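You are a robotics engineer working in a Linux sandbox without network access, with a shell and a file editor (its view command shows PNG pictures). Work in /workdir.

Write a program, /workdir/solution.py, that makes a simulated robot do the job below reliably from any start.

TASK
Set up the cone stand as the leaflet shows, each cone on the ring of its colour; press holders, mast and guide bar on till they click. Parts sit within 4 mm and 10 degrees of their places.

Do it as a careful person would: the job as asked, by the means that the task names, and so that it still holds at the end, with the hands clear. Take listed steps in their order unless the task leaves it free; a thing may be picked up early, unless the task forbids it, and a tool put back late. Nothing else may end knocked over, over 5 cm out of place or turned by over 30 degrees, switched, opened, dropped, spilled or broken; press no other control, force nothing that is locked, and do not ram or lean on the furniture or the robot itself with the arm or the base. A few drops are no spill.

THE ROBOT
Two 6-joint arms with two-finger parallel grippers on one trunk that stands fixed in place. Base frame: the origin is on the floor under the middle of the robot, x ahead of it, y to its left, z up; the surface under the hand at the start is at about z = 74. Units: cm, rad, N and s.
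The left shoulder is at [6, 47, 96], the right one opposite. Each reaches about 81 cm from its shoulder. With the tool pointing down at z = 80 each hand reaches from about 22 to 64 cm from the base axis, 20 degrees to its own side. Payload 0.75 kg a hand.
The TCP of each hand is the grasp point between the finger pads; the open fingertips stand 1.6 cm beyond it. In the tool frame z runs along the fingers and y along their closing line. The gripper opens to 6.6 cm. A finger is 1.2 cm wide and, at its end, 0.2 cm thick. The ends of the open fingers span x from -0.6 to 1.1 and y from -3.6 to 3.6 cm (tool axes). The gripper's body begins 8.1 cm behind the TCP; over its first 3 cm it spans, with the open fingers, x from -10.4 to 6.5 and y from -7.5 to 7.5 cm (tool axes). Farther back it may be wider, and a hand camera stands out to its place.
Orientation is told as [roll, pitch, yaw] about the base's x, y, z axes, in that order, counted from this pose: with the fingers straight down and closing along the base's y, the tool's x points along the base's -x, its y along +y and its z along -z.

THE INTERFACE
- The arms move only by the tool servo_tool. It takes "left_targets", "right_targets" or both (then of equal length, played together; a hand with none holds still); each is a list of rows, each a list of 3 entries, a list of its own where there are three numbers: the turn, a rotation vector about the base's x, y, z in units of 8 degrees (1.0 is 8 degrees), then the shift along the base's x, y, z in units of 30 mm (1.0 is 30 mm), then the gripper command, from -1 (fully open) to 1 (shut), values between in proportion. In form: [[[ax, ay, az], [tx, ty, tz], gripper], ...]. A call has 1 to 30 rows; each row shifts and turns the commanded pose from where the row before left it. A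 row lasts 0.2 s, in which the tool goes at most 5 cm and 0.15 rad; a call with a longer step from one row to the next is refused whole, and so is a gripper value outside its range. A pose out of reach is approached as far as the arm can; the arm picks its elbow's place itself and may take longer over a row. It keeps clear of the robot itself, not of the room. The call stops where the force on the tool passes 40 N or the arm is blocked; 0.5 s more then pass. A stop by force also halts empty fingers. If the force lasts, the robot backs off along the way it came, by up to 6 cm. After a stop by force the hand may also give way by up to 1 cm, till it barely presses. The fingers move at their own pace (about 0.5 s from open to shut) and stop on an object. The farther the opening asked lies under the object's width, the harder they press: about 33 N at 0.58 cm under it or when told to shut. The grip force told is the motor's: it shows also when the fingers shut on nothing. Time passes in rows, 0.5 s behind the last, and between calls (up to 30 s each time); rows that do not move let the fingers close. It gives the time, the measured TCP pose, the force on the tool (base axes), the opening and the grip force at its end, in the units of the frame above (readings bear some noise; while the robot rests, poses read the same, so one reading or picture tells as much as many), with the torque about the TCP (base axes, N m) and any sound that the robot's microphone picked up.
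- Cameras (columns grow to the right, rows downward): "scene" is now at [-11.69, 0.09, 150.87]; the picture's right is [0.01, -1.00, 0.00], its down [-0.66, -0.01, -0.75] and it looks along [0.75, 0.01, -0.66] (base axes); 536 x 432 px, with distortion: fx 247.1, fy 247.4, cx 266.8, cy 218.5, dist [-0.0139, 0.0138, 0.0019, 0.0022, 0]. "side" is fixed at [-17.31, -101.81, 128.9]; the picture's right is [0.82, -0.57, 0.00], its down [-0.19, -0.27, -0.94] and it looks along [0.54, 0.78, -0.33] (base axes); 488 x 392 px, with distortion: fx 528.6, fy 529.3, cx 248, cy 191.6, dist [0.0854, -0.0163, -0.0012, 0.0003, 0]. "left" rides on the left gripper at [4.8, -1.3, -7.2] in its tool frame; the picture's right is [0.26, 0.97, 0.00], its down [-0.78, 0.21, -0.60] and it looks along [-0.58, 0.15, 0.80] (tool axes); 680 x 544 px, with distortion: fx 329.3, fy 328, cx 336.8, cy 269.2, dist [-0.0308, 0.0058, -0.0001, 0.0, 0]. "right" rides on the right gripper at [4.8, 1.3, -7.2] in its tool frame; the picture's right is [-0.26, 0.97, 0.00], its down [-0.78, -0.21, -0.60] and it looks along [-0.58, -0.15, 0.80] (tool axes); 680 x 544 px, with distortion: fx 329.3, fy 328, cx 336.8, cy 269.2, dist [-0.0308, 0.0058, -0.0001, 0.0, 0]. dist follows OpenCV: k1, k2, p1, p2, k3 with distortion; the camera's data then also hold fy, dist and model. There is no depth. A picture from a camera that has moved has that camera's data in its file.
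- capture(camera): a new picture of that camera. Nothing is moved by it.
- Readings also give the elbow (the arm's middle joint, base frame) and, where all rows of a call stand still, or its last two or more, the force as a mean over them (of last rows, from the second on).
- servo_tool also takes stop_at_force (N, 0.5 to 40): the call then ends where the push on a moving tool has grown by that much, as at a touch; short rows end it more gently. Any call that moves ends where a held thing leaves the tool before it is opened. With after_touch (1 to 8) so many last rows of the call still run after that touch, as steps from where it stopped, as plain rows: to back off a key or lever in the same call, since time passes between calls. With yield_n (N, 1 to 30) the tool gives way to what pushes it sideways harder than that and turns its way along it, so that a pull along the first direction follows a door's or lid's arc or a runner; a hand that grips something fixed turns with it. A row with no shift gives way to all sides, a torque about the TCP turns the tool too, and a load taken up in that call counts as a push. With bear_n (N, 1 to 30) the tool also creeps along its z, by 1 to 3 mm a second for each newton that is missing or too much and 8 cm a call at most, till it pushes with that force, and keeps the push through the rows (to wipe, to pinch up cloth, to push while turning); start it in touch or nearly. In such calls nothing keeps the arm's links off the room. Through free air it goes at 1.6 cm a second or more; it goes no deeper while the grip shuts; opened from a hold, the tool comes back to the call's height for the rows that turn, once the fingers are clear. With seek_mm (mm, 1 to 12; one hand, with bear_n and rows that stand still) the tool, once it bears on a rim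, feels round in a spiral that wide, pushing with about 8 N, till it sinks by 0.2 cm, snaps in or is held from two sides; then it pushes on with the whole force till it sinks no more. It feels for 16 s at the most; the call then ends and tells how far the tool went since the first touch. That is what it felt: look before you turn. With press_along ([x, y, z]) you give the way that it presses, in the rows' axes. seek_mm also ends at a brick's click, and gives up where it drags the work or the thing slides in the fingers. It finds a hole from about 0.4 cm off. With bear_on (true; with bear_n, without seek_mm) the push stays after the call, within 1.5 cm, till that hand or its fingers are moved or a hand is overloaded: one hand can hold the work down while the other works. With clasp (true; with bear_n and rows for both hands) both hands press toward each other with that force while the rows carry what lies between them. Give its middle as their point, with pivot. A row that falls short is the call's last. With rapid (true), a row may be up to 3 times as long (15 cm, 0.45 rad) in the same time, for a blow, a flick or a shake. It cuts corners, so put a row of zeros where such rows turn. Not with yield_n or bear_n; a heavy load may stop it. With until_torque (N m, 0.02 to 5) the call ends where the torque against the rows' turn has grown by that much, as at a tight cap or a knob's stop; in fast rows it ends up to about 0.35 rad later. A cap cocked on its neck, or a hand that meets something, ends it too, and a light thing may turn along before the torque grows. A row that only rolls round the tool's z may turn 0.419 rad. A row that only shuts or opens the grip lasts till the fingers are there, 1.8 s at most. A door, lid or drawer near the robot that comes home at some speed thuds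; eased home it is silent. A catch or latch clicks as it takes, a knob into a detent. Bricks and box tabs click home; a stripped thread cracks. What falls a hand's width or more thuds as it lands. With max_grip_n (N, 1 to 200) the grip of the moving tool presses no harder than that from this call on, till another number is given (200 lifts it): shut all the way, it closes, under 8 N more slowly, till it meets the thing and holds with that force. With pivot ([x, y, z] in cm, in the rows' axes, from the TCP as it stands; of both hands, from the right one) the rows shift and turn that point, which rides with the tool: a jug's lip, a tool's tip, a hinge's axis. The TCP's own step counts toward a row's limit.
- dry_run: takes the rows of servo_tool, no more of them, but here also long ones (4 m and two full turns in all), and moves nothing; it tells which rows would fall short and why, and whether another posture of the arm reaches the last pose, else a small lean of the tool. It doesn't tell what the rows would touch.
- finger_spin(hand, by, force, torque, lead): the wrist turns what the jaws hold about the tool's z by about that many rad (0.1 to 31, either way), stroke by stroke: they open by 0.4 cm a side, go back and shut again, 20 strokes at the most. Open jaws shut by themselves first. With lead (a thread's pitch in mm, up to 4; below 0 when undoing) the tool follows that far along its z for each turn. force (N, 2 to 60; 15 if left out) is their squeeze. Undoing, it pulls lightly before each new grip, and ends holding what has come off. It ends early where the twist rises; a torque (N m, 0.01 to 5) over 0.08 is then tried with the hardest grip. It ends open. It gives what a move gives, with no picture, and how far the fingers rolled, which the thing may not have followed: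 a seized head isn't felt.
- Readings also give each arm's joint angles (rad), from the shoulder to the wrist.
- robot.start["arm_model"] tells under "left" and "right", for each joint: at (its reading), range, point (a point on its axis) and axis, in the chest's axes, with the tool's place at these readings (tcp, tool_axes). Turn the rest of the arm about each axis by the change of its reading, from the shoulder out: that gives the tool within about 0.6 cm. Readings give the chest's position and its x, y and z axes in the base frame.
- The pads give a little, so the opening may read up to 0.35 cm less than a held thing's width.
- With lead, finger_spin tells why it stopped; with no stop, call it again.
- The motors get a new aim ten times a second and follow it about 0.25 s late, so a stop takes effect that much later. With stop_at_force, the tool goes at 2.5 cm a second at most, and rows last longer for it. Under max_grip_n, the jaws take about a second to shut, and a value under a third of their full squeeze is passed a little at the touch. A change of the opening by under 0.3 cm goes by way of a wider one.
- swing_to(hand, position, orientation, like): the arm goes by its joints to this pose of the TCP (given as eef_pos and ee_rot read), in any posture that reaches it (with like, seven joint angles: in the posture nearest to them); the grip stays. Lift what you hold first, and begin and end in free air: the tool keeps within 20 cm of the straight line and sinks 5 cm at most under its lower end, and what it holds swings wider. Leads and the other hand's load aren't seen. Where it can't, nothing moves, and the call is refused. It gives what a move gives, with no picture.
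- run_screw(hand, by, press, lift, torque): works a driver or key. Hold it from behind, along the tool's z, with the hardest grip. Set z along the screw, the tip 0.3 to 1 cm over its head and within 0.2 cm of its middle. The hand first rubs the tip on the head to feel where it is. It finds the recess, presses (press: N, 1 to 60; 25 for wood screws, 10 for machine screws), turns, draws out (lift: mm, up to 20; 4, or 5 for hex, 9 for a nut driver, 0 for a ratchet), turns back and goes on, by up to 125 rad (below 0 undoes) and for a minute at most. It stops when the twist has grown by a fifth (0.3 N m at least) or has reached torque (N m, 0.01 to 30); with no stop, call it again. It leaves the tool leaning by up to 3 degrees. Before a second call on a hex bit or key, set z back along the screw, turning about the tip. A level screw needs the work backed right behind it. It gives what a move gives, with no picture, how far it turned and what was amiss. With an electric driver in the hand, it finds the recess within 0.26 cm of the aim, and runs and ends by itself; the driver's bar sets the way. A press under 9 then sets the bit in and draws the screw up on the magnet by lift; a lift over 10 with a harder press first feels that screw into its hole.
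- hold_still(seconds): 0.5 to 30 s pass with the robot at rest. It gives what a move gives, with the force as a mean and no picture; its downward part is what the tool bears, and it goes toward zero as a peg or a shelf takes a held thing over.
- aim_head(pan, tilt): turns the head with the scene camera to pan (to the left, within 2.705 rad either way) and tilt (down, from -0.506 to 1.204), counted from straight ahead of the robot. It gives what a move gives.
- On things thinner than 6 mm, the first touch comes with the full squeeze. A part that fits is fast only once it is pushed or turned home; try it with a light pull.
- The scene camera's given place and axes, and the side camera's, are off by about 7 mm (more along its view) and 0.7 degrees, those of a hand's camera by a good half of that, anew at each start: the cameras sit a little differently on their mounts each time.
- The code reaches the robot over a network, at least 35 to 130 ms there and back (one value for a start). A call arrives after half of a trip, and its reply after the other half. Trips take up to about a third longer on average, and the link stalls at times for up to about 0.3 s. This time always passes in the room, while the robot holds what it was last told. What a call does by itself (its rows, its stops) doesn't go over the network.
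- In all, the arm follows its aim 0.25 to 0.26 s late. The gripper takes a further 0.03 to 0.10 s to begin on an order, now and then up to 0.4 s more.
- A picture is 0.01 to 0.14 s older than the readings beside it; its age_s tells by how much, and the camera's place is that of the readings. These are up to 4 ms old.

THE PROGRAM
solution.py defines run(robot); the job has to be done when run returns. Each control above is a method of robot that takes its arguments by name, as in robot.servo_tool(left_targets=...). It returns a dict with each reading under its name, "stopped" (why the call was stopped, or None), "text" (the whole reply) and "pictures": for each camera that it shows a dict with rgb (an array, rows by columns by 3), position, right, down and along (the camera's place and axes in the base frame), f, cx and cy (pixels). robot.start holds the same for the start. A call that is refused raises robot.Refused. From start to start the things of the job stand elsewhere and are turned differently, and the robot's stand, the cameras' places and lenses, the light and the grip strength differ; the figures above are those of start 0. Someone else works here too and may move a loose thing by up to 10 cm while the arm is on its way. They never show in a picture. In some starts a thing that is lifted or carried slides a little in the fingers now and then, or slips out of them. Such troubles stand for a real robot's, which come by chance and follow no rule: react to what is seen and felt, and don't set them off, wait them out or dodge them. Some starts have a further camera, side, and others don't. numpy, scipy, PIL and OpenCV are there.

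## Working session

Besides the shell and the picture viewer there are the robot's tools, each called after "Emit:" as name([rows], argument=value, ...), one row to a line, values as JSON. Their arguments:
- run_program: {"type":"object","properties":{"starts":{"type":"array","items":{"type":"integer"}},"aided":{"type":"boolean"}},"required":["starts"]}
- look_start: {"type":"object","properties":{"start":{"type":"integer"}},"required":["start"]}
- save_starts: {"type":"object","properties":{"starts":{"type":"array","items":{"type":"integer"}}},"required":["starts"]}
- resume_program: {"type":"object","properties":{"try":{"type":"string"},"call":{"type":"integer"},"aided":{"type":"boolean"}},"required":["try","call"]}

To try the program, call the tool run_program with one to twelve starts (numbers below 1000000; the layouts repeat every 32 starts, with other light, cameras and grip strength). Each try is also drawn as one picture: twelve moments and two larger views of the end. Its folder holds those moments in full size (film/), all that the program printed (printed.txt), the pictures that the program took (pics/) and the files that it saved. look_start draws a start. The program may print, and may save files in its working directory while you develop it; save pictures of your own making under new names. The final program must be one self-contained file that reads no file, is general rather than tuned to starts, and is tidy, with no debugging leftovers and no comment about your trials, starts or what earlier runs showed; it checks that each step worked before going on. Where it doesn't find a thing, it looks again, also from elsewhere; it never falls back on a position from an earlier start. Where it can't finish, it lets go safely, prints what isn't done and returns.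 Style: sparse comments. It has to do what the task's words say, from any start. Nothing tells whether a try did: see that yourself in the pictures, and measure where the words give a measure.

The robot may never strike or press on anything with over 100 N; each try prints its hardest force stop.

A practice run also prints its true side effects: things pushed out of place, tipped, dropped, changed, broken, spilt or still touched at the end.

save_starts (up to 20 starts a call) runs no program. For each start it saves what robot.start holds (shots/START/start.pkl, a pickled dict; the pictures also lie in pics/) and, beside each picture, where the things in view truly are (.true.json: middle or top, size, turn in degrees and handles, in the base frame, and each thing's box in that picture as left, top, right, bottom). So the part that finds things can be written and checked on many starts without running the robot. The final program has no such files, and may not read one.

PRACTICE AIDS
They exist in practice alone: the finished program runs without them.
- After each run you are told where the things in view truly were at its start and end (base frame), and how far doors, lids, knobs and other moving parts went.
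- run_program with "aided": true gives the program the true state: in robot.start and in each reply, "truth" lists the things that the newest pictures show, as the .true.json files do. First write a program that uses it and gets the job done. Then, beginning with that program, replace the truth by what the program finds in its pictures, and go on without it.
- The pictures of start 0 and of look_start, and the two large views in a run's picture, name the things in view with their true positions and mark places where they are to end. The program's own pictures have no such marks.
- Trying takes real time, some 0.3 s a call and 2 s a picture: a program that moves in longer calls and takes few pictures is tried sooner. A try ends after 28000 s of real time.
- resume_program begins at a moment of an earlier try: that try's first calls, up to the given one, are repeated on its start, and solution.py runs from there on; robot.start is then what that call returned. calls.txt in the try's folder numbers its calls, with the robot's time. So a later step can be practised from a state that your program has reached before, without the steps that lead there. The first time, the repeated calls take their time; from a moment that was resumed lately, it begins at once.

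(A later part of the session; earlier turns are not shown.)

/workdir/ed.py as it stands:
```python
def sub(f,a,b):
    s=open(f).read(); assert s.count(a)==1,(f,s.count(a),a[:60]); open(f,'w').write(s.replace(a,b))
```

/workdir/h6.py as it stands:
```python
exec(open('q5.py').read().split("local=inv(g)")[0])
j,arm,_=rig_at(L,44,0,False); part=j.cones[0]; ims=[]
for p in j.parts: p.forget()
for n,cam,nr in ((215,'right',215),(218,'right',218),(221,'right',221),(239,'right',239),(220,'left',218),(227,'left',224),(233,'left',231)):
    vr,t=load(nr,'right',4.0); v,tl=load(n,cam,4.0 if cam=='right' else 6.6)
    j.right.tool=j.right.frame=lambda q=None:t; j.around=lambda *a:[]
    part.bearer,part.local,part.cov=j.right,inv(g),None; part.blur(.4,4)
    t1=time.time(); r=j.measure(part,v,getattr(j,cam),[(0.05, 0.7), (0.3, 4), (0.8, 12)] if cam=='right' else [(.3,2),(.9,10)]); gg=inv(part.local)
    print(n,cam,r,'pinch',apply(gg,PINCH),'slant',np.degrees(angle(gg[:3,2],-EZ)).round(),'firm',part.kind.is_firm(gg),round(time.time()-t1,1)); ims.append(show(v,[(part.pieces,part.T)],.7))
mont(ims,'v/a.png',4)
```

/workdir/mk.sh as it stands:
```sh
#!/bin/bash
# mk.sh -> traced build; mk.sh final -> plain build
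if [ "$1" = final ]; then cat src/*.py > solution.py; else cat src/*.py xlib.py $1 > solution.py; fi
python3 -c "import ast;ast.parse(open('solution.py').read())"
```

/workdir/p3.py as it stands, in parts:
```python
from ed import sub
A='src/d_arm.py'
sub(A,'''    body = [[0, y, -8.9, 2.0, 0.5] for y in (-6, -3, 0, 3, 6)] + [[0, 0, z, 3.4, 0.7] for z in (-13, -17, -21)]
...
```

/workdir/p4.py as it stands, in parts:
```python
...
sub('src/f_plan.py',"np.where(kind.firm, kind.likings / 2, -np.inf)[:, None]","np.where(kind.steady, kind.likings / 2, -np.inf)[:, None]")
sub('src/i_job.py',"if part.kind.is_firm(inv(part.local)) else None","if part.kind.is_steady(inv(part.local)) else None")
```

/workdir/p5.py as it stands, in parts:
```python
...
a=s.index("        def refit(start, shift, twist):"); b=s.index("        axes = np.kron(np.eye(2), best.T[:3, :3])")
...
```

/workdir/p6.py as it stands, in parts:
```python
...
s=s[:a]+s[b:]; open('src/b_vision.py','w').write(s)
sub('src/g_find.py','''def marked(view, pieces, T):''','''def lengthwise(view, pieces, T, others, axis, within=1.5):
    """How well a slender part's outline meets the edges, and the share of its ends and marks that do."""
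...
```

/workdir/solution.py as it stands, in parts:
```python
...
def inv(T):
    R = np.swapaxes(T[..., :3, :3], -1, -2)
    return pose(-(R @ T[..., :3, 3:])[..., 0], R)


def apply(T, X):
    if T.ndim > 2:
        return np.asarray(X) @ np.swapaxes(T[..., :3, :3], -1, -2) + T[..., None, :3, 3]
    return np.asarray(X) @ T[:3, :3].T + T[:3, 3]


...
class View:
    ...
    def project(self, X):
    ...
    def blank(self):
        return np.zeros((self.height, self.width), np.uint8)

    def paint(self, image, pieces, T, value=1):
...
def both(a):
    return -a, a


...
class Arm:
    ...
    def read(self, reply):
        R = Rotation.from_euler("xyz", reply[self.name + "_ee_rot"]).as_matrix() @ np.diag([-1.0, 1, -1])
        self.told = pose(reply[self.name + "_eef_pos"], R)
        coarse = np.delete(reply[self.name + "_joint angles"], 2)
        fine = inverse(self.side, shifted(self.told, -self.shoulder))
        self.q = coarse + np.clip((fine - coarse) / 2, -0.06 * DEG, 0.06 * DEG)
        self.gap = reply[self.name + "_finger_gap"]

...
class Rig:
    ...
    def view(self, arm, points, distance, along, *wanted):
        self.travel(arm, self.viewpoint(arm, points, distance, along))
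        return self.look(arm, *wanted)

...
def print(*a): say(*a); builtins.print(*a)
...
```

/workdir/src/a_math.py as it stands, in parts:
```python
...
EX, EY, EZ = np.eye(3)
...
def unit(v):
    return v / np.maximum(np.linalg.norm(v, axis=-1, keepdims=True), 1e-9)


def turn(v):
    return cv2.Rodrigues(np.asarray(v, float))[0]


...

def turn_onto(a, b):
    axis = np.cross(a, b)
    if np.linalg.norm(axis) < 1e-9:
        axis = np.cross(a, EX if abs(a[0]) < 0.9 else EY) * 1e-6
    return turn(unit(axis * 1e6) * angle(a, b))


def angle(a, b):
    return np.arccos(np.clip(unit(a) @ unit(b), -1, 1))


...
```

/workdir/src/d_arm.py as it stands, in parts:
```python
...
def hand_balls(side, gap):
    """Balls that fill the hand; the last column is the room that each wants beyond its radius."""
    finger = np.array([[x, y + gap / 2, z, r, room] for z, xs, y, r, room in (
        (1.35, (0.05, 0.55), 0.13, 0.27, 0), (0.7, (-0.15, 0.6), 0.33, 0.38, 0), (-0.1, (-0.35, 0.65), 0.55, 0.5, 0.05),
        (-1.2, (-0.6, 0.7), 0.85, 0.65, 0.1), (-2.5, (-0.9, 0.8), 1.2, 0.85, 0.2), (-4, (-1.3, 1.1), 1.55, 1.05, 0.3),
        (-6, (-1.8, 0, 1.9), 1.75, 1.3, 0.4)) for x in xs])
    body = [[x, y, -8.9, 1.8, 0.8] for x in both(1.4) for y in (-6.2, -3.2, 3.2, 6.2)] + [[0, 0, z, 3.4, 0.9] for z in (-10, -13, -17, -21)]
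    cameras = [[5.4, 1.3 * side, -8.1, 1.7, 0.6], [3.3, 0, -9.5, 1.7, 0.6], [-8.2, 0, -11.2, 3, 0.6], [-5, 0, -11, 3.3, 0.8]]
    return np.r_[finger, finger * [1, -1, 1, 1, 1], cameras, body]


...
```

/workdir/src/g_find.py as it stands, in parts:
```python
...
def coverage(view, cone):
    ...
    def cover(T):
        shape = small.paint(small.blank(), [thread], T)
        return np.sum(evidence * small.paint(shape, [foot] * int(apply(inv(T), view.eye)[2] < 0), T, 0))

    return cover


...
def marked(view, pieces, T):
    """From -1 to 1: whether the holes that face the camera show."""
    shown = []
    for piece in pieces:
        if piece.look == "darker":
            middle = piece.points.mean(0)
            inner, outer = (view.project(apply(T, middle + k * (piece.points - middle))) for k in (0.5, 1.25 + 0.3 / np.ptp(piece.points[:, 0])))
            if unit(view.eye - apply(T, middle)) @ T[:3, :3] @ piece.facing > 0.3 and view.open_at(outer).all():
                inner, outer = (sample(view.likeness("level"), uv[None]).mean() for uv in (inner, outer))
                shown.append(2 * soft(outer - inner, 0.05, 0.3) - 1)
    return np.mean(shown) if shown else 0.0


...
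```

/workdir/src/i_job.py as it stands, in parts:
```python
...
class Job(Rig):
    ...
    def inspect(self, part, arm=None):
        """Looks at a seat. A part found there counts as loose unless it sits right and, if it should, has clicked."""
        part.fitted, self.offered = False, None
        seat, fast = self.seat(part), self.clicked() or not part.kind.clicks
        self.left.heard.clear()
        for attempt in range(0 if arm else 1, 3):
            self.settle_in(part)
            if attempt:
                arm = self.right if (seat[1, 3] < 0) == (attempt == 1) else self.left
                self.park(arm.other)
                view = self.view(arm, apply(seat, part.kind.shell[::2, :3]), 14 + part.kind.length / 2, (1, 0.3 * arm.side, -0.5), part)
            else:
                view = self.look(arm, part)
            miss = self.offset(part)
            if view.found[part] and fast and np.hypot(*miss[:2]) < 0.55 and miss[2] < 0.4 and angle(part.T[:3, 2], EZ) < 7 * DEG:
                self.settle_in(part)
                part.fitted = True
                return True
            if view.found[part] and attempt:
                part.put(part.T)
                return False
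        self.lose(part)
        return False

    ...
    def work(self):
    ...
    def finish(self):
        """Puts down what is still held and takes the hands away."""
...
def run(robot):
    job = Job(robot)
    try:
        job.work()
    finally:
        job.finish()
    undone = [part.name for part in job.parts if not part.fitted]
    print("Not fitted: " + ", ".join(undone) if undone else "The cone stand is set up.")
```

```bash
cd /workdir && for s in 133 139 140 141; do echo == $s; grep -n -B9 -A14 "^Trouble" runs/033_start$s/trace.txt | grep -v "seated\|slide \|push " | cut -c1-170 | sed 's/ base \[.*//' ; done 2>&1 | head -120
```

```text
== 133
144-  look 36 right base None 0.0 0.0 red+0.90 0.1s
145-        red true [41.6, -29.8, 80.6] tilt 0/0 err [ 0.27  0.25 -0.05]
149-  look 37 right base None 0.0 0.0 red+0.72 1.0s
150-        red true [41.6, -29.8, 85.1] tilt 0/0 err [ 0.24  0.26 -0.02]
151-[151 t366 r507] insert right the red cone
152-    >> heard None stopped stopped in row 14 (right hand): the held thing left the tool; the commanded pose is now the measured one
153:Trouble: the red cone slipped out of the hand
154-[153 t373 r513] inspect the red cone
155-  look 38 right base True 0.02 0.1 red-0.19 0.6s
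156-        red true [48.0, 12.5, 83.1] tilt 0/0 err [  0.31 -16.54  -0.02]
157-  look 39 left base True 0.01 0.1 red-0.19 0.5s
158-        red true [48.0, 12.5, 83.1] tilt 0/0 err [  0.29 -16.54  -0.02]
159-[158 t387 r528] search 
160-  look 40 scene
161-  look 41 right base True 0.06 0.1 mas+0.99 0.7s
162-      new red true [48.0, -22.9, 80.6] tilt 0/0 err [0.25 0.25 0.03]
163-    choose_grip the red cone: 5.83 right pinch [ 0.  -0.   8.3] z [ 0.24 -0.24 -0.94] toolz [ 0.24 -0.24 -0.94]
164-[163 t399 r543] take right the red cone
165-  look 42 right base None 0.0 0.0 red+0.94 0.1s
166-        red true [48.0, -22.9, 80.6] tilt 0/0 err [ 0.24  0.28 -0.03]
== 139
252-    press left the mast right: F [4.4, -4.0, 6.9] gap 0.86 off [-0.27  0.03  0.05] true [57.7, -4.4, 90.3] tilt 2/0 err [0.98 0.31 0.05]
254-    choose_grip the guide bar: 0.17 left pinch [-0.   -2.6   1.25] z [ 0.    0.64 -0.77] toolz [-0.13 -0.62 -0.77]
255-[247 t585 r793] take left the guide bar
256-  look 62 left base None 0.0 0.0 gui+1.00 0.2s
257-        gui true [38.0, -2.5, 76.1] tilt 0/0 err [1.07 0.33 0.  ]
260-    >> heard None stopped stopped in row 8 (left hand): the held thing left the tool; the commanded pose is now the measured one
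261:Trouble: the guide bar slipped out of the hand
262-[254 t601 r810] search 
263-  look 63 scene
264-  look 64 right base True 0.03 0.1  0.4s
265-      new gui true [38.3, -2.3, 76.1] tilt 0/0 err [0.98 0.29 0.06]
266-    choose_grip the guide bar: 1.55 right pinch [0.   2.6  1.25] z [-0.   -0.17 -0.98] toolz [ 0.03  0.17 -0.99]
267-[259 t613 r824] take right the guide bar
268-  look 65 right base None 0.0 0.0 gui+0.98 0.1s
269-        gui true [38.3, -2.3, 76.1] tilt 0/1 err [1.04 0.29 0.21]
273-  look 66 right base None 0.0 0.0 gui+0.91 0.1s
274-        gui true [38.4, -2.4, 80.3] tilt 0/3 err [0.97 0.25 0.06]
275-[266 t627 r839] hand_over right the guide bar
== 140
38-    lower right a holder: F [5.2, 4.6, 6.3] gap 3.47 off [-0.3  -0.3   3.22] true [52.6, -9.8, 82.7] tilt 20/1 err [-0.33  0.65  0.12]
39-  look 13 right base True 0.02 0.0 hol+0.80 0.5s
40-        hol true [52.6, -9.8, 82.7] tilt 20/20 err [-0.49  0.45  0.02]
42-  look 14 right base True 0.0 0.0 hol+0.77 blu+0.76 0.3s
43-        hol true [52.6, -9.8, 84.8] tilt 20/20 err [-0.46  0.41 -0.01]
44:Trouble: a holder has turned in the hand
45-  look 15 right base True 0.0 0.0 hol+0.79 blu+0.71 0.3s
46-        hol true [52.6, -9.8, 84.8] tilt 20/20 err [-0.46  0.42 -0.01]
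47-[45 t108 r156] hand_over right a holder
48-[45 t108 r156] set_down right a holder
49-  look 16 right base None 0.0 0.0 hol+0.76 hol+0.59 red+0.60 0.3s
50-        hol true [47.2, -40.6, 80.2] tilt 0/0 err [-0.32  0.44 -0.01]
56-    choose_grip a holder: 5.86 right pinch [0.  0.  2.2] z [ 0.42  0.   -0.91] toolz [-0.2  -0.37 -0.91]
57-[54 t128 r180] take right a holder
58-  look 17 right base None 0.0 0.0 hol+0.88 hol+0.74 yel+1.00 0.2s
--
224-[217 t499 r664] inspect the green cone left
225-  look 52 left base True 0.04 0.1 gre+0.82 mas+1.00 gui-0.24 1.1s
226-        gre true [53.1, 0.3, 83.1] tilt 0/0 err [-0.65  0.38 -0.  ]
227-    choose_grip the blue cone: 3.06 left pinch [0.  0.  6.5] z [-0.   -1.   -0.09] toolz [-0.01 -0.99 -0.11]
228-[218 t499 r668] take left the blue cone
229-  look 53 left base None 0.0 0.0 blu+0.86 gui-0.48 1.1s
230-        blu true [48.3, 20.1, 80.6] tilt 0/0 err [-0.62  0.31 -0.02]
233:Trouble: the hand missed the blue cone
234-[224 t516 r685] search 
235-  look 54 scene
236-  look 55 left base True 0.08 0.1 mas+0.93 gui+0.94 1.1s
237-  look 56 left base True 0.03 0.1 mas+0.91 1.0s
238-  look 57 left base True 0.04 0.0  0.2s
239-  look 58 left base None 0.0 0.0  0.1s
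240-      new blu true [40.7, 21.2, 80.6] tilt 0/0 err [-0.68  0.39 -0.09]
241-    choose_grip the blue cone: 3.33 left pinch [-0.   0.   6.5] z [-0.26 -0.96 -0.09] toolz [-0.29 -0.95 -0.08]
242-[235 t543 r723] take left the blue cone
243-  look 59 left base True 0.08 0.1 blu+0.70 0.3s
244-        blu true [40.7, 21.2, 80.6] tilt 0/1 err [-0.68  0.14  0.01]
== 141
292-  look 71 left base None 0.0 0.0 gui+0.93 0.5s
293-        gui true [53.0, 6.3, 105.3] tilt 24/24 err [0.34 0.1  0.08]
295-  look 72 right base True 0.08 0.1 gui+0.83 1.0s
296-        gui true [53.1, 6.4, 105.5] tilt 24/23 err [ 0.29 -0.02 -0.12]
298-  look 73 right base True 0.06 0.0 gui+0.84 1.9s
299-        gui true [53.1, 6.4, 105.6] tilt 24/23 err [ 0.37 -0.07 -0.03]
301:Trouble: the guide bar has turned in the hand
302-  look 74 left base True 0.07 0.1 gui+0.89 1.2s
303-        gui true [53.1, 6.4, 105.6] tilt 24/25 err [ 0.26  0.05 -0.02]
304-[288 t682 r962] hand_over left the guide bar
305-  look 75 left base None 0.0 0.0 gui+0.71 1.6s
306-        gui true [35.7, 7.7, 90.7] tilt 43/47 err [0.26 0.15 0.01]
307-[292 t702 r984] take right the guide bar
308-  look 76 right base True 0.06 0.1 gui+0.91 1.0s
309-        gui true [35.6, 7.7, 90.7] tilt 43/48 err [ 0.13 -0.09  0.08]
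313-  look 77 right base True 0.05 0.1 gui+0.96 0.2s
314-        gui true [35.6, 7.7, 90.7] tilt 46/46 err [ 0.25 -0.03  0.08]
315-[302 t724 r1013] insert right the guide bar
```

```bash
cd /workdir && grep -h "  look" runs/033*/trace.txt | grep -oE "(yel|gre|red|blu|hol|mas|gui)(\+|-| LOST)" | sort | uniq -c | tr '\n' ' '; echo; grep -c "set_down" runs/033*/trace.txt | tr '\n' ' '
```

```text
    157 blu+       3 blu-     135 gre+       1 gui LOST     285 gui+       4 gui-       4 hol LOST     260 hol+       8 hol-     307 mas+       1 mas-     147 red+       7 red-     171 yel+       5 yel- 
runs/033_start132/trace.txt:0 runs/033_start133/trace.txt:0 runs/033_start134/trace.txt:0 runs/033_start135/trace.txt:0 runs/033_start136/trace.txt:0 runs/033_start137/trace.txt:0 runs/033_start138/trace.txt:0 runs/033_start139/trace.txt:0 runs/033_start140/trace.txt:1 runs/033_start141/trace.txt:0 runs/033_start142/trace.txt:0 runs/033_start143/trace.txt:1 
```

```bash
cd /workdir && python3 - <<'EOF'
from ed import sub
sub('src/g_find.py','''        shape = small.paint(small.blank(), [thread], T)
        return np.sum(evidence * small.paint(shape, [foot] * int(apply(inv(T), view.eye)[2] < 0), T, 0))
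''','''        shape = small.paint(small.blank(), [thread], T)
        if apply(inv(T), view.eye)[2] < 0:
            small.paint(shape, [foot], T, 0)
        return np.sum(evidence * shape)
''')
EOF
python3 h6.py 2>&1 | tail -7; ./mk.sh final; wc solution.py; awk '{ if (length($0)>135) print FILENAME": "FNR": "length($0) }' solution.py; grep -nE "open\(|pickle|truth|aided|TODO|start [0-9]|print\(" solution.py; grep -n "#" solution.py | grep -v -- "-----" | cut -c1-170
python3 - <<'EOF'
import ast,re
s=open('/workdir/solution.py').read(); t=ast.parse(s); names=set()
for n in ast.walk(t):
    if isinstance(n,(ast.FunctionDef,ast.ClassDef)): names.add(n.name)
    if isinstance(n,ast.Name) and isinstance(n.ctx,ast.Store): names.add(n.id)
    if isinstance(n,ast.Attribute) and isinstance(n.ctx,ast.Store): names.add(n.attr)
print([n for n in names if len(re.findall(r'\b'+n+r'\b',s))<2])
EOF
```

```text
215 right True pinch [-0.38 -0.68  9.6 ] slant 65.0 firm True 0.8
218 right True pinch [-0.67 -1.25  9.75] slant 72.0 firm True 0.6
221 right True pinch [-0.65 -1.2   9.75] slant 71.0 firm True 0.6
239 right True pinch [-0.67 -1.26  9.76] slant 73.0 firm True 0.8
220 left True pinch [-0.32 -0.45 10.12] slant 69.0 firm True 0.3
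227 left True pinch [-0.45  0.63 11.75] slant 63.0 firm False 0.4
233 left True pinch [-0.02 -0.6  10.62] slant 67.0 firm True 0.3
  2355  14940 118043 solution.py
solution.py: 781: 140
solution.py: 1464: 145
solution.py: 2239: 136
2324:                print("Trouble:", trouble)
2344:                    print("Trouble:", trouble)
2355:    print("Not fitted: " + ", ".join(undone) if undone else "The cone stand is set up.")
292:            # Thread turns pale toward its outline.
364:        # A picture's outlines may all show too wide or too narrow, and highlights do the same to each mirroring piece.
456:# The base's frame lies on its top face, with y along the row and the colour tabs toward -x.
468:# The board with the rests of the mast and the bar; its frame lies in the middle of its top face.
475:# The leaflet's frame lies in the middle of its lower edge, with z up its face.
486:# Long parts come in lengths, so that those before the camera count while the rest lies behind it.
487:# The steel mast looks grey where it lies; upright, it mirrors the table.
496:# The bar's frame lies at the mouth of its socket, with y along it.
722:    # Per arm: joint offsets, the shoulder's shift and lean, the tool's shift, and a rest that holds only nearby.
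['turn_onto', 'run']
```

```bash
cd /workdir && sed -n '781p;1464p;2239p' solution.py && python3 - <<'EOF'
from ed import sub
sub('src/a_math.py','''def turn_onto(a, b):
    axis = np.cross(a, b)
    if np.linalg.norm(axis) < 1e-9:
        axis = np.cross(a, EX if abs(a[0]) < 0.9 else EY) * 1e-6
    return turn(unit(axis * 1e6) * angle(a, b))


''','')
sub('src/d_arm.py','''    body = [[x, y, -8.9, 1.8, 0.8] for x in both(1.4) for y in (-6.2, -3.2, 3.2, 6.2)] + [[0, 0, z, 3.4, 0.9] for z in (-10, -13, -17, -21)]
''','''    body = [[x, y, -8.9, 1.8, 0.8] for x in both(1.4) for y in (-6.2, -3.2, 3.2, 6.2)]
    body += [[0, 0, z, 3.4, 0.9] for z in (-10, -13, -17, -21)]
''')
sub('src/g_find.py','''            inner, outer = (view.project(apply(T, middle + k * (piece.points - middle))) for k in (0.5, 1.25 + 0.3 / np.ptp(piece.points[:, 0])))
''','''            sizes = 0.5, 1.25 + 0.3 / np.ptp(piece.points[:, 0])
            inner, outer = (view.project(apply(T, middle + k * (piece.points - middle))) for k in sizes)
''')
sub('src/i_job.py','''                view = self.view(arm, apply(seat, part.kind.shell[::2, :3]), 14 + part.kind.length / 2, (1, 0.3 * arm.side, -0.5), part)
''','''                points = apply(seat, part.kind.shell[::2, :3])
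                view = self.view(arm, points, 14 + part.kind.length / 2, (1, 0.3 * arm.side, -0.5), part)
''')
sub('src/i_job.py','''        job.work()
    finally:
        job.finish()
''','''        job.work()
    except Exception as trouble:
        print("Trouble:", trouble)
    job.finish()
''')
EOF
./mk.sh final && OMP_NUM_THREADS=1 python3 fake.py 0,14 0 2>&1 | tail -2 | cut -c1-250; OMP_NUM_THREADS=1 python3 rp8.py 029_start0 6 2>&1 | tail -4; md5sum solution.py; cp solution.py final_a.py
```

```text
    body = [[x, y, -8.9, 1.8, 0.8] for x in both(1.4) for y in (-6.2, -3.2, 3.2, 6.2)] + [[0, 0, z, 3.4, 0.9] for z in (-10, -13, -17, -21)]
            inner, outer = (view.project(apply(T, middle + k * (piece.points - middle))) for k in (0.5, 1.25 + 0.3 / np.ptp(piece.points[:, 0])))
                view = self.view(arm, apply(seat, part.kind.shell[::2, :3]), 14 + part.kind.length / 2, (1, 0.3 * arm.side, -0.5), part)
0 [58.   0.5] OK   hol:L5.4 hol:R5.2 hol:L5.2 hol:R5.1 red:R5.4 gre:L5.2 blu:L3.1 HAND yel:R2.7 HAND mas:L1.8 HAND [14,65,e0.9] gui:L1.1 HAND [-3x,90,e1.0] | (0.3, 'take left the guide bar') sim 547 cpu 14
14 [58.   5.5] OK   hol:L5.4 hol:L5.4 hol:R5.0 hol:R4.4 blu:L4.9 gre:L5.4 red:R4.6 yel:L5.2 mas:L1.8 HAND [17,65,e0.7] gui:L0.9 HAND [3x,90,e1.0] | (0.13, 'take left the guide bar') sim 481 cpu 12
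029_start0 
10 looks 11s
('holder', 'up', 'ok') 9
('overlock', 'up', 'ok') 5
ab97b3b90e49cf2a67f5c394d6003938  solution.py
```

Emit:
run_program(starts=[144,145,146,147,148,149,150,151,152,153,154,155])

```text
start 144: the program ran to its end; ended at 777 s after 317 calls; force stops 0; side effects: none; picture: runs/034_start144/film.png
truly, at the start (base frame, cm): overlock cone middle [46.9, -40.2, 76.4], turned 176.0 degrees; overlock cone middle [39.3, 37.3, 79.3], turned -29.0 degrees; overlock cone middle [56.4, -29.4, 80.6], turned -3.0 degrees; overlock cone middle [58.8, 28.3, 80.6], turned -10.0 degrees; cone holder middle [30.2, 30.2, 76.7], turned 73.0 degrees; cone holder middle [40.0, 18.4, 77.4], turned -47.0 degrees; cone holder middle [37.3, -17.8, 77.4], turned -99.0 degrees; cone holder middle [48.1, -23.4, 77.4], turned 163.0 degrees; stand mast middle [42.5, 0.6, 76.6], turned -123.0 degrees; guide bar middle [36.7, 0.5, 76.3], turned -90.0 degrees; cone stand board middle [47.5, 0.5, 75.3], turned -90.0 degrees; stand base middle [53.0, 0.5, 78.3], turned -90.0 degrees
truly, at the end (base frame, cm): overlock cone middle [53.0, 12.5, 83.1], turned 21.0 degrees; overlock cone middle [53.1, 5.3, 83.1], turned 35.0 degrees; overlock cone middle [53.0, -4.3, 83.1], turned -5.0 degrees; overlock cone middle [52.9, -11.6, 83.1], turned 18.0 degrees; cone holder middle [53.0, 12.5, 79.6], turned -124.0 degrees; cone holder middle [53.0, 5.3, 79.6], turned 25.0 degrees; cone holder middle [53.0, -4.3, 79.6], turned 169.0 degrees; cone holder middle [53.0, -11.5, 79.6], turned -77.0 degrees; stand mast middle [53.0, 0.5, 90.3], turned 90.0 degrees; guide bar middle [53.0, 0.5, 102.8], turned -91.0 degrees
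Trouble: the right arm can't reach
The cone stand is set up.

start 145: the program ran to its end; ended at 694 s after 287 calls; force stops 0; side effects: none; picture: runs/034_start145/film.png
truly, at the start (base frame, cm): overlock cone middle [57.0, -29.3, 80.6], turned -90.0 degrees; overlock cone middle [48.3, 34.5, 79.3], turned -162.0 degrees; overlock cone middle [46.1, -30.3, 80.6], turned -180.0 degrees; overlock cone middle [59.9, 28.3, 80.6], turned 64.0 degrees; cone holder middle [35.0, 24.7, 77.4], turned -2.0 degrees; cone holder middle [37.0, 36.6, 76.1], turned 172.0 degrees; cone holder middle [33.6, -15.8, 77.4], turned 85.0 degrees; cone holder middle [45.1, -23.2, 77.4], turned -77.0 degrees; stand mast middle [42.5, 0.6, 76.6], turned -125.0 degrees; guide bar middle [31.4, 4.3, 75.0], turned 85.0 degrees; cone stand board middle [47.5, 0.5, 75.3], turned -90.0 degrees; stand base middle [53.0, 0.5, 78.3], turned -90.0 degrees
truly, at the end (base frame, cm): overlock cone middle [53.0, 12.6, 83.1], turned 12.0 degrees; overlock cone middle [52.9, 5.3, 83.1], turned -107.0 degrees; overlock cone middle [53.0, -4.3, 83.1], turned -3.0 degrees; overlock cone middle [52.9, -11.5, 83.1], turned 94.0 degrees; cone holder middle [53.0, 5.3, 79.6], turned -138.0 degrees; cone holder middle [53.0, 12.5, 79.6], turned 99.0 degrees; cone holder middle [53.0, -4.3, 79.6], turned -125.0 degrees; cone holder middle [53.0, -11.5, 79.6], turned 58.0 degrees; stand mast middle [53.0, 0.5, 90.3], turned 92.0 degrees; guide bar middle [53.0, 0.5, 102.8], turned -90.0 degrees
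The cone stand is set up.

start 146: the program ran to its end; ended at 667 s after 275 calls; force stops 0; side effects: none; picture: runs/034_start146/film.png
truly, at the start (base frame, cm): overlock cone middle [54.3, -28.9, 79.3], turned 82.0 degrees; overlock cone middle [47.3, 34.5, 80.6], turned 35.0 degrees; overlock cone middle [34.8, -18.9, 80.6], turned -148.0 degrees; overlock cone middle [35.7, 30.6, 80.6], turned 145.0 degrees; cone holder middle [57.9, 35.3, 77.4], turned -151.0 degrees; cone holder middle [30.6, 7.4, 76.8], turned -96.0 degrees; cone holder middle [65.0, -21.2, 76.7], turned -146.0 degrees; cone holder middle [44.7, -29.6, 76.1], turned 57.0 degrees; stand mast middle [42.5, 5.6, 76.6], turned -107.0 degrees; guide bar middle [36.7, 5.5, 76.3], turned -90.0 degrees; cone stand board middle [47.5, 5.5, 75.3], turned -90.0 degrees; stand base middle [53.0, 5.5, 78.3], turned -90.0 degrees
truly, at the end (base frame, cm): overlock cone middle [52.9, 17.5, 83.1], turned 102.0 degrees; overlock cone middle [52.9, 10.3, 83.1], turned -82.0 degrees; overlock cone middle [53.0, 0.7, 83.1], turned 126.0 degrees; overlock cone middle [53.1, -6.4, 83.1], turned 11.0 degrees; cone holder middle [53.0, 17.5, 79.6], turned -72.0 degrees; cone holder middle [53.0, 10.3, 79.6], turned 71.0 degrees; cone holder middle [53.0, 0.7, 79.6], turned -156.0 degrees; cone holder middle [53.0, -6.5, 79.6], turned -16.0 degrees; stand mast middle [53.0, 5.5, 90.3], turned -92.0 degrees; guide bar middle [53.0, 5.5, 102.8], turned -91.0 degrees
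The cone stand is set up.

start 147: the program did not end by itself; ended at 51 s after 18 calls; force stops 0; side effects: none; picture: runs/034_start147/film.png
truly, at the start (base frame, cm): overlock cone middle [56.9, -21.1, 80.6], turned 93.0 degrees; overlock cone middle [43.2, 31.0, 80.6], turned 111.0 degrees; overlock cone middle [32.6, -16.9, 80.6], turned -11.0 degrees; overlock cone middle [65.5, 33.1, 79.3], turned -171.0 degrees; cone holder middle [33.2, 33.8, 77.4], turned 50.0 degrees; cone holder middle [30.5, 17.0, 76.8], turned 104.0 degrees; cone holder middle [64.4, -22.9, 76.8], turned -88.0 degrees; cone holder middle [30.4, -4.7, 76.8], turned 73.0 degrees; stand mast middle [42.5, 5.6, 76.6], turned -113.0 degrees; guide bar middle [36.7, 5.5, 76.3], turned -90.0 degrees; cone stand board middle [47.5, 5.5, 75.3], turned -90.0 degrees; stand base middle [53.0, 5.5, 78.3], turned -90.0 degrees
truly, at the end (base frame, cm): overlock cone middle [56.9, -21.1, 80.6], turned 93.0 degrees; overlock cone middle [43.2, 31.0, 80.6], turned 111.0 degrees; overlock cone middle [32.6, -16.9, 80.6], turned -11.0 degrees; overlock cone middle [65.5, 33.1, 79.3], turned -171.0 degrees; cone holder middle [33.2, 33.8, 77.4], turned 50.0 degrees; cone holder middle [30.5, 17.0, 76.8], turned 104.0 degrees; cone holder middle [64.4, -22.9, 76.8], turned -88.0 degrees; cone holder middle [30.4, -4.7, 76.8], turned 73.0 degrees; stand mast middle [42.5, 5.6, 76.6], turned -113.0 degrees; guide bar middle [36.7, 5.5, 76.3], turned -90.0 degrees; cone stand board middle [47.5, 5.5, 75.3], turned -90.0 degrees; stand base middle [53.0, 5.5, 78.3], turned -90.0 degrees

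start 148: the program ran to its end; ended at 663 s after 277 calls; force stops 0; side effects: none; picture: runs/034_start148/film.png
truly, at the start (base frame, cm): overlock cone middle [28.8, -13.6, 80.6], turned 110.0 degrees; overlock cone middle [42.8, 27.3, 80.6], turned -15.0 degrees; overlock cone middle [49.7, -38.6, 76.4], turned -1.0 degrees; overlock cone middle [53.0, 22.0, 80.6], turned -90.0 degrees; cone holder middle [33.3, 33.5, 76.8], turned 74.0 degrees; cone holder middle [55.3, 30.8, 77.4], turned 26.0 degrees; cone holder middle [37.4, -36.1, 76.1], turned 108.0 degrees; cone holder middle [30.7, -22.6, 77.4], turned 76.0 degrees; stand mast middle [37.5, 0.6, 76.6], turned -114.0 degrees; guide bar middle [28.9, 10.8, 76.1], turned -70.0 degrees; cone stand board middle [42.5, 0.5, 75.3], turned -90.0 degrees; stand base middle [48.0, 0.5, 78.3], turned -90.0 degrees; cone stand leaflet middle [72.5, 0.9, 87.3], turned -92.0 degrees
truly, at the end (base frame, cm): overlock cone middle [48.0, 12.5, 83.1], turned 156.0 degrees; overlock cone middle [48.0, 5.1, 83.1], turned -138.0 degrees; overlock cone middle [48.0, -4.2, 83.1], turned 74.0 degrees; overlock cone middle [48.0, -11.4, 83.1], turned 165.0 degrees; cone holder middle [48.0, 5.3, 79.6], turned -79.0 degrees; cone holder middle [48.0, 12.5, 79.6], turned 150.0 degrees; cone holder middle [48.0, -11.5, 79.6], turned 81.0 degrees; cone holder middle [48.0, -4.3, 79.6], turned -43.0 degrees; stand mast middle [48.0, 0.5, 90.3], turned 90.0 degrees; guide bar middle [48.0, 0.5, 102.8], turned 90.0 degrees
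The cone stand is set up.

start 149: the program ran to its end; ended at 731 s after 304 calls; force stops 0; side effects: none; picture: runs/034_start149/film.png
truly, at the start (base frame, cm): overlock cone middle [62.3, -28.9, 80.6], turned 5.0 degrees; overlock cone middle [40.6, 19.1, 80.6], turned -112.0 degrees; overlock cone middle [49.6, -24.2, 80.6], turned 87.0 degrees; overlock cone middle [53.6, 27.3, 80.6], turned 14.0 degrees; cone holder middle [35.4, 9.0, 76.8], turned -178.0 degrees; cone holder middle [48.1, 37.4, 76.1], turned -141.0 degrees; cone holder middle [41.9, -17.2, 77.4], turned -32.0 degrees; cone holder middle [39.0, -27.3, 77.4], turned 85.0 degrees; stand mast middle [47.5, 0.6, 76.6], turned -115.0 degrees; guide bar middle [41.7, 0.5, 76.3], turned -90.0 degrees; cone stand board middle [52.5, 0.5, 75.3], turned -90.0 degrees; stand base middle [58.0, 0.5, 78.3], turned -90.0 degrees
truly, at the end (base frame, cm): overlock cone middle [57.9, 12.7, 83.1], turned 124.0 degrees; overlock cone middle [57.9, 5.3, 83.1], turned -3.0 degrees; overlock cone middle [58.0, -4.3, 83.1], turned -152.0 degrees; overlock cone middle [58.1, -11.4, 83.1], turned -48.0 degrees; cone holder middle [58.0, 5.3, 79.6], turned -55.0 degrees; cone holder middle [58.0, 12.5, 79.6], turned -81.0 degrees; cone holder middle [58.0, -4.3, 79.6], turned 106.0 degrees; cone holder middle [58.1, -11.5, 79.6], turned 177.0 degrees; stand mast middle [58.0, 0.5, 90.3], turned 89.0 degrees; guide bar middle [58.0, 0.5, 102.8], turned -90.0 degrees
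The cone stand is set up.

start 150: the program ran to its end; ended at 729 s after 296 calls; force stops 0; side effects: none; picture: runs/034_start150/film.png
truly, at the start (base frame, cm): overlock cone middle [61.3, -31.9, 80.6], turned -88.0 degrees; overlock cone middle [56.4, 18.6, 80.6], turned -101.0 degrees; overlock cone middle [51.5, -33.0, 80.6], turned -128.0 degrees; overlock cone middle [44.7, 31.0, 79.3], turned -148.0 degrees; cone holder middle [30.5, 24.4, 76.8], turned 178.0 degrees; cone holder middle [55.9, 27.8, 77.0], turned -173.0 degrees; cone holder middle [39.6, -24.9, 77.4], turned 46.0 degrees; cone holder middle [34.9, -35.3, 77.4], turned 163.0 degrees; stand mast middle [42.5, -4.4, 76.6], turned -127.0 degrees; guide bar middle [36.7, -4.5, 76.3], turned -90.0 degrees; cone stand board middle [47.5, -4.5, 75.3], turned -90.0 degrees; stand base middle [53.0, -4.5, 78.3], turned -90.0 degrees
truly, at the end (base frame, cm): overlock cone middle [52.9, 7.5, 83.1], turned 2.0 degrees; overlock cone middle [53.1, 0.3, 83.1], turned -117.0 degrees; overlock cone middle [53.0, -9.2, 83.2], turned -10.0 degrees; overlock cone middle [53.0, -16.5, 83.1], turned 60.0 degrees; cone holder middle [53.0, 0.3, 79.6], turned -92.0 degrees; cone holder middle [53.0, 7.5, 79.6], turned 66.0 degrees; cone holder middle [53.0, -9.3, 79.7], turned -73.0 degrees; cone holder middle [53.0, -16.5, 79.6], turned -74.0 degrees; stand mast middle [53.0, -4.5, 90.3], turned 90.0 degrees; guide bar middle [53.0, -4.5, 102.8], turned -90.0 degrees
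The cone stand is set up.

start 151: the program ran to its end; ended at 645 s after 282 calls; force stops 0; side effects: none; picture: runs/034_start151/film.png
truly, at the start (base frame, cm): overlock cone middle [59.7, -19.2, 80.6], turned 121.0 degrees; overlock cone middle [40.1, 32.9, 80.6], turned -148.0 degrees; overlock cone middle [37.8, -14.1, 80.6], turned -169.0 degrees; overlock cone middle [58.1, 33.1, 80.6], turned -126.0 degrees; cone holder middle [31.0, 36.2, 76.9], turned 157.0 degrees; cone holder middle [49.1, 38.4, 76.8], turned -22.0 degrees; cone holder middle [30.4, -0.2, 76.8], turned 2.0 degrees; cone holder middle [39.1, -27.7, 76.8], turned 119.0 degrees; stand mast middle [42.5, 5.6, 76.6], turned -118.0 degrees; guide bar middle [36.7, 5.5, 76.3], turned -90.0 degrees; cone stand board middle [47.5, 5.5, 75.3], turned -90.0 degrees; stand base middle [53.0, 5.5, 78.3], turned -90.0 degrees
truly, at the end (base frame, cm): overlock cone middle [52.9, 17.6, 83.1], turned 136.0 degrees; overlock cone middle [53.0, 10.3, 83.2], turned 135.0 degrees; overlock cone middle [53.1, 0.6, 83.1], turned -109.0 degrees; overlock cone middle [52.9, -6.5, 83.1], turned 131.0 degrees; cone holder middle [53.0, 10.3, 79.7], turned -80.0 degrees; cone holder middle [53.0, 17.5, 79.6], turned -158.0 degrees; cone holder middle [53.0, 0.7, 79.6], turned 89.0 degrees; cone holder middle [53.0, -6.5, 79.6], turned -111.0 degrees; stand mast middle [53.0, 5.5, 90.3], turned -91.0 degrees; guide bar middle [53.0, 5.5, 102.8], turned -90.0 degrees
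The cone stand is set up.

start 152: the program ran to its end; ended at 656 s after 283 calls; force stops 0; side effects: none; picture: runs/034_start152/film.png
truly, at the start (base frame, cm): overlock cone middle [51.1, -17.2, 80.6], turned -98.0 degrees; overlock cone middle [69.8, 36.9, 76.3], turned -87.0 degrees; overlock cone middle [52.8, -34.7, 76.4], turned 177.0 degrees; overlock cone middle [52.3, 33.0, 80.6], turned 74.0 degrees; cone holder middle [61.0, 25.6, 77.4], turned -177.0 degrees; cone holder middle [31.1, 24.5, 76.9], turned -33.0 degrees; cone holder middle [39.8, -18.2, 77.4], turned 180.0 degrees; cone holder middle [64.0, -24.6, 76.9], turned 103.0 degrees; stand mast middle [42.5, 5.6, 76.6], turned -121.0 degrees; guide bar middle [36.7, 5.5, 76.3], turned -90.0 degrees; cone stand board middle [47.5, 5.5, 75.3], turned -90.0 degrees; stand base middle [53.0, 5.5, 78.3], turned -90.0 degrees
truly, at the end (base frame, cm): overlock cone middle [53.1, 17.6, 83.1], turned 15.0 degrees; overlock cone middle [53.0, 10.3, 83.1], turned -56.0 degrees; overlock cone middle [53.1, 0.8, 83.1], turned -50.0 degrees; overlock cone middle [53.1, -6.4, 83.1], turned 138.0 degrees; cone holder middle [53.0, 17.6, 79.6], turned 166.0 degrees; cone holder middle [53.1, 10.4, 79.6], turned 114.0 degrees; cone holder middle [53.1, -6.4, 79.6], turned -43.0 degrees; cone holder middle [53.1, 0.8, 79.6], turned 176.0 degrees; stand mast middle [53.1, 5.6, 90.3], turned 89.0 degrees; guide bar middle [53.1, 5.6, 102.8], turned -90.0 degrees
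The cone stand is set up.

start 153: the program ran to its end; ended at 732 s after 305 calls; force stops 0; side effects: none; picture: runs/034_start153/film.png
truly, at the start (base frame, cm): overlock cone middle [58.0, -21.0, 80.6], turned -90.0 degrees; overlock cone middle [57.0, 29.1, 80.6], turned 65.0 degrees; overlock cone middle [41.0, -18.0, 80.6], turned 60.0 degrees; overlock cone middle [44.0, 37.1, 79.3], turned -170.0 degrees; cone holder middle [33.1, 28.9, 77.4], turned -48.0 degrees; cone holder middle [46.6, 22.0, 77.4], turned -22.0 degrees; cone holder middle [45.0, -34.7, 76.1], turned 150.0 degrees; cone holder middle [33.1, -29.9, 77.4], turned 58.0 degrees; stand mast middle [42.5, 0.6, 76.6], turned -120.0 degrees; guide bar middle [36.7, 0.5, 76.3], turned -90.0 degrees; cone stand board middle [47.5, 0.5, 75.3], turned -90.0 degrees; stand base middle [53.0, 0.5, 78.3], turned -90.0 degrees
truly, at the end (base frame, cm): overlock cone middle [53.1, 12.5, 83.1], turned -123.0 degrees; overlock cone middle [53.0, 5.2, 83.1], turned 87.0 degrees; overlock cone middle [53.0, -4.2, 83.2], turned -156.0 degrees; overlock cone middle [53.1, -11.4, 83.1], turned 58.0 degrees; cone holder middle [52.9, 5.3, 79.6], turned 147.0 degrees; cone holder middle [52.9, 12.5, 79.6], turned -130.0 degrees; cone holder middle [53.0, -11.5, 79.6], turned -43.0 degrees; cone holder middle [53.0, -4.3, 79.7], turned -1.0 degrees; stand mast middle [53.0, 0.5, 90.3], turned 90.0 degrees; guide bar middle [53.0, 0.5, 102.8], turned -89.0 degrees
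Trouble: the hand missed the mast
The cone stand is set up.

start 154: the program ran to its end; ended at 741 s after 318 calls; force stops 0; side effects: none; picture: runs/034_start154/film.png
truly, at the start (base frame, cm): overlock cone middle [61.8, -33.2, 80.6], turned 162.0 degrees; overlock cone middle [43.2, 29.8, 79.3], turned -2.0 degrees; overlock cone middle [49.4, -35.2, 80.6], turned 35.0 degrees; overlock cone middle [61.3, 21.5, 80.6], turned 75.0 degrees; cone holder middle [38.9, 20.4, 77.4], turned -118.0 degrees; cone holder middle [40.0, 12.9, 77.4], turned -162.0 degrees; cone holder middle [37.0, -27.0, 77.4], turned -167.0 degrees; cone holder middle [31.0, -35.1, 76.9], turned 116.0 degrees; stand mast middle [42.5, -4.4, 76.6], turned -128.0 degrees; guide bar middle [30.2, 10.1, 74.9], turned -90.0 degrees; cone stand board middle [47.5, -4.5, 75.3], turned -90.0 degrees; stand base middle [53.0, -4.5, 78.3], turned -90.0 degrees
truly, at the end (base frame, cm): overlock cone middle [53.1, 7.6, 83.1], turned 134.0 degrees; overlock cone middle [53.0, 0.2, 83.1], turned 175.0 degrees; overlock cone middle [53.0, -9.3, 83.2], turned -61.0 degrees; overlock cone middle [53.1, -16.4, 83.1], turned 31.0 degrees; cone holder middle [53.0, 7.5, 79.6], turned 109.0 degrees; cone holder middle [53.0, 0.3, 79.6], turned -96.0 degrees; cone holder middle [53.0, -9.3, 79.7], turned 80.0 degrees; cone holder middle [53.0, -16.5, 79.6], turned -5.0 degrees; stand mast middle [53.0, -4.5, 90.3], turned 89.0 degrees; guide bar middle [53.0, -4.5, 102.8], turned 90.0 degrees
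The cone stand is set up.

start 155: the program ran to its end; ended at 701 s after 289 calls; force stops 0; side effects: none; picture: runs/034_start155/film.png
truly, at the start (base frame, cm): overlock cone middle [70.1, -25.7, 76.4], turned 141.0 degrees; overlock cone middle [49.4, 40.8, 79.3], turned 109.0 degrees; overlock cone middle [50.7, -35.1, 76.4], turned -174.0 degrees; overlock cone middle [59.7, 32.1, 80.6], turned -15.0 degrees; cone holder middle [37.3, 36.4, 77.4], turned 79.0 degrees; cone holder middle [37.0, 22.6, 77.4], turned -10.0 degrees; cone holder middle [34.9, -13.1, 77.4], turned 62.0 degrees; cone holder middle [35.7, -30.1, 76.1], turned 161.0 degrees; stand mast middle [42.5, 5.6, 76.6], turned -118.0 degrees; guide bar middle [36.7, 5.5, 76.3], turned -90.0 degrees; cone stand board middle [47.5, 5.5, 75.3], turned -90.0 degrees; stand base middle [53.0, 5.5, 78.3], turned -90.0 degrees
truly, at the end (base frame, cm): overlock cone middle [52.9, 17.6, 83.1], turned -53.0 degrees; overlock cone middle [53.0, 10.3, 83.1], turned 173.0 degrees; overlock cone middle [52.9, 0.6, 83.1], turned -143.0 degrees; overlock cone middle [52.9, -6.6, 83.1], turned -113.0 degrees; cone holder middle [53.0, 17.5, 79.6], turned -41.0 degrees; cone holder middle [53.0, 10.3, 79.6], turned -143.0 degrees; cone holder middle [53.0, 0.7, 79.6], turned -43.0 degrees; cone holder middle [53.0, -6.5, 79.6], turned 28.0 degrees; stand mast middle [53.0, 5.5, 90.3], turned -90.0 degrees; guide bar middle [53.0, 5.5, 102.8], turned -90.0 degrees
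The cone stand is set up.
```

```bash
cd /workdir; ls -la runs/034_start147 runs/034_start147/pics; cat runs/034_start147/printed.txt | tail -20; cut -c1-200 runs/034_start147/calls.txt | tail -22; dmesg 2>/dev/null | tail -5; free -m; cat /sys/fs/cgroup/memory.events /sys/fs/cgroup/memory.max /sys/fs/cgroup/memory.peak 2>/dev/null
```

```text
runs/034_start147:
total 1228
drwxr-xr-x   4 agent agent    4096 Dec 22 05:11 .
drwxr-xr-x 139 agent agent    4096 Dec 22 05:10 ..
-rw-r--r--   1 agent agent     342 Jan  1  1970 calls.txt
drwxr-xr-x   2 agent agent    4096 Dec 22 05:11 film
-rw-r--r--   1 agent agent 1117060 Jan  1  1970 film.png
drwxr-xr-x   2 agent agent    4096 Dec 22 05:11 pics
-rw-r--r--   1 agent agent       0 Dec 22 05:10 printed.txt
-rw-r--r--   1 agent agent  117962 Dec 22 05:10 solution.py

runs/034_start147/pics:
total 4440
drwxr-xr-x 2 agent agent   4096 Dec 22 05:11 .
drwxr-xr-x 4 agent agent   4096 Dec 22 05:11 ..
-rw-r--r-- 1 agent agent    268 Jan  1  1970 000_left.json
-rw-r--r-- 1 agent agent 509421 Jan  1  1970 000_left.png
-rw-r--r-- 1 agent agent    275 Jan  1  1970 000_right.json
-rw-r--r-- 1 agent agent 447218 Jan  1  1970 000_right.png
-rw-r--r-- 1 agent agent    273 Jan  1  1970 000_scene.json
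-rw-r--r-- 1 agent agent 292973 Jan  1  1970 000_scene.png
-rw-r--r-- 1 agent agent    276 Jan  1  1970 000_side.json
-rw-r--r-- 1 agent agent 254210 Jan  1  1970 000_side.png
-rw-r--r-- 1 agent agent    270 Jan  1  1970 005_scene.json
-rw-r--r-- 1 agent agent 280020 Jan  1  1970 005_scene.png
-rw-r--r-- 1 agent agent    272 Jan  1  1970 007_left.json
-rw-r--r-- 1 agent agent 485109 Jan  1  1970 007_left.png
-rw-r--r-- 1 agent agent    271 Jan  1  1970 010_left.json
-rw-r--r-- 1 agent agent 512142 Jan  1  1970 010_left.png
-rw-r--r-- 1 agent agent    270 Jan  1  1970 014_right.json
-rw-r--r-- 1 agent agent 465436 Jan  1  1970 014_right.png
-rw-r--r-- 1 agent agent    270 Jan  1  1970 017_right.json
-rw-r--r-- 1 agent agent 470316 Jan  1  1970 017_right.png
-rw-r--r-- 1 agent agent    270 Jan  1  1970 021_scene.json
-rw-r--r-- 1 agent agent 279375 Jan  1  1970 021_scene.png
-rw-r--r-- 1 agent agent    272 Jan  1  1970 024_right.json
-rw-r--r-- 1 agent agent 470219 Jan  1  1970 024_right.png
1 4.8 s servo_tool
2 9.4 s servo_tool
3 10.6 s aim_head
4 10.7 s capture
5 15.3 s servo_tool
6 15.4 s capture
7 22.5 s servo_tool
8 22.6 s capture
9 27.3 s servo_tool
10 32.4 s servo_tool
11 32.5 s capture
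12 38.3 s servo_tool
13 38.4 s capture
14 43.9 s servo_tool
15 45.0 s aim_head
16 45.1 s capture
17 50.7 s servo_tool
18 50.8 s capture
               total        used        free      shared  buff/cache   available
Mem:            3987         414        3127          13         709        3572
Swap:              0           0           0
```

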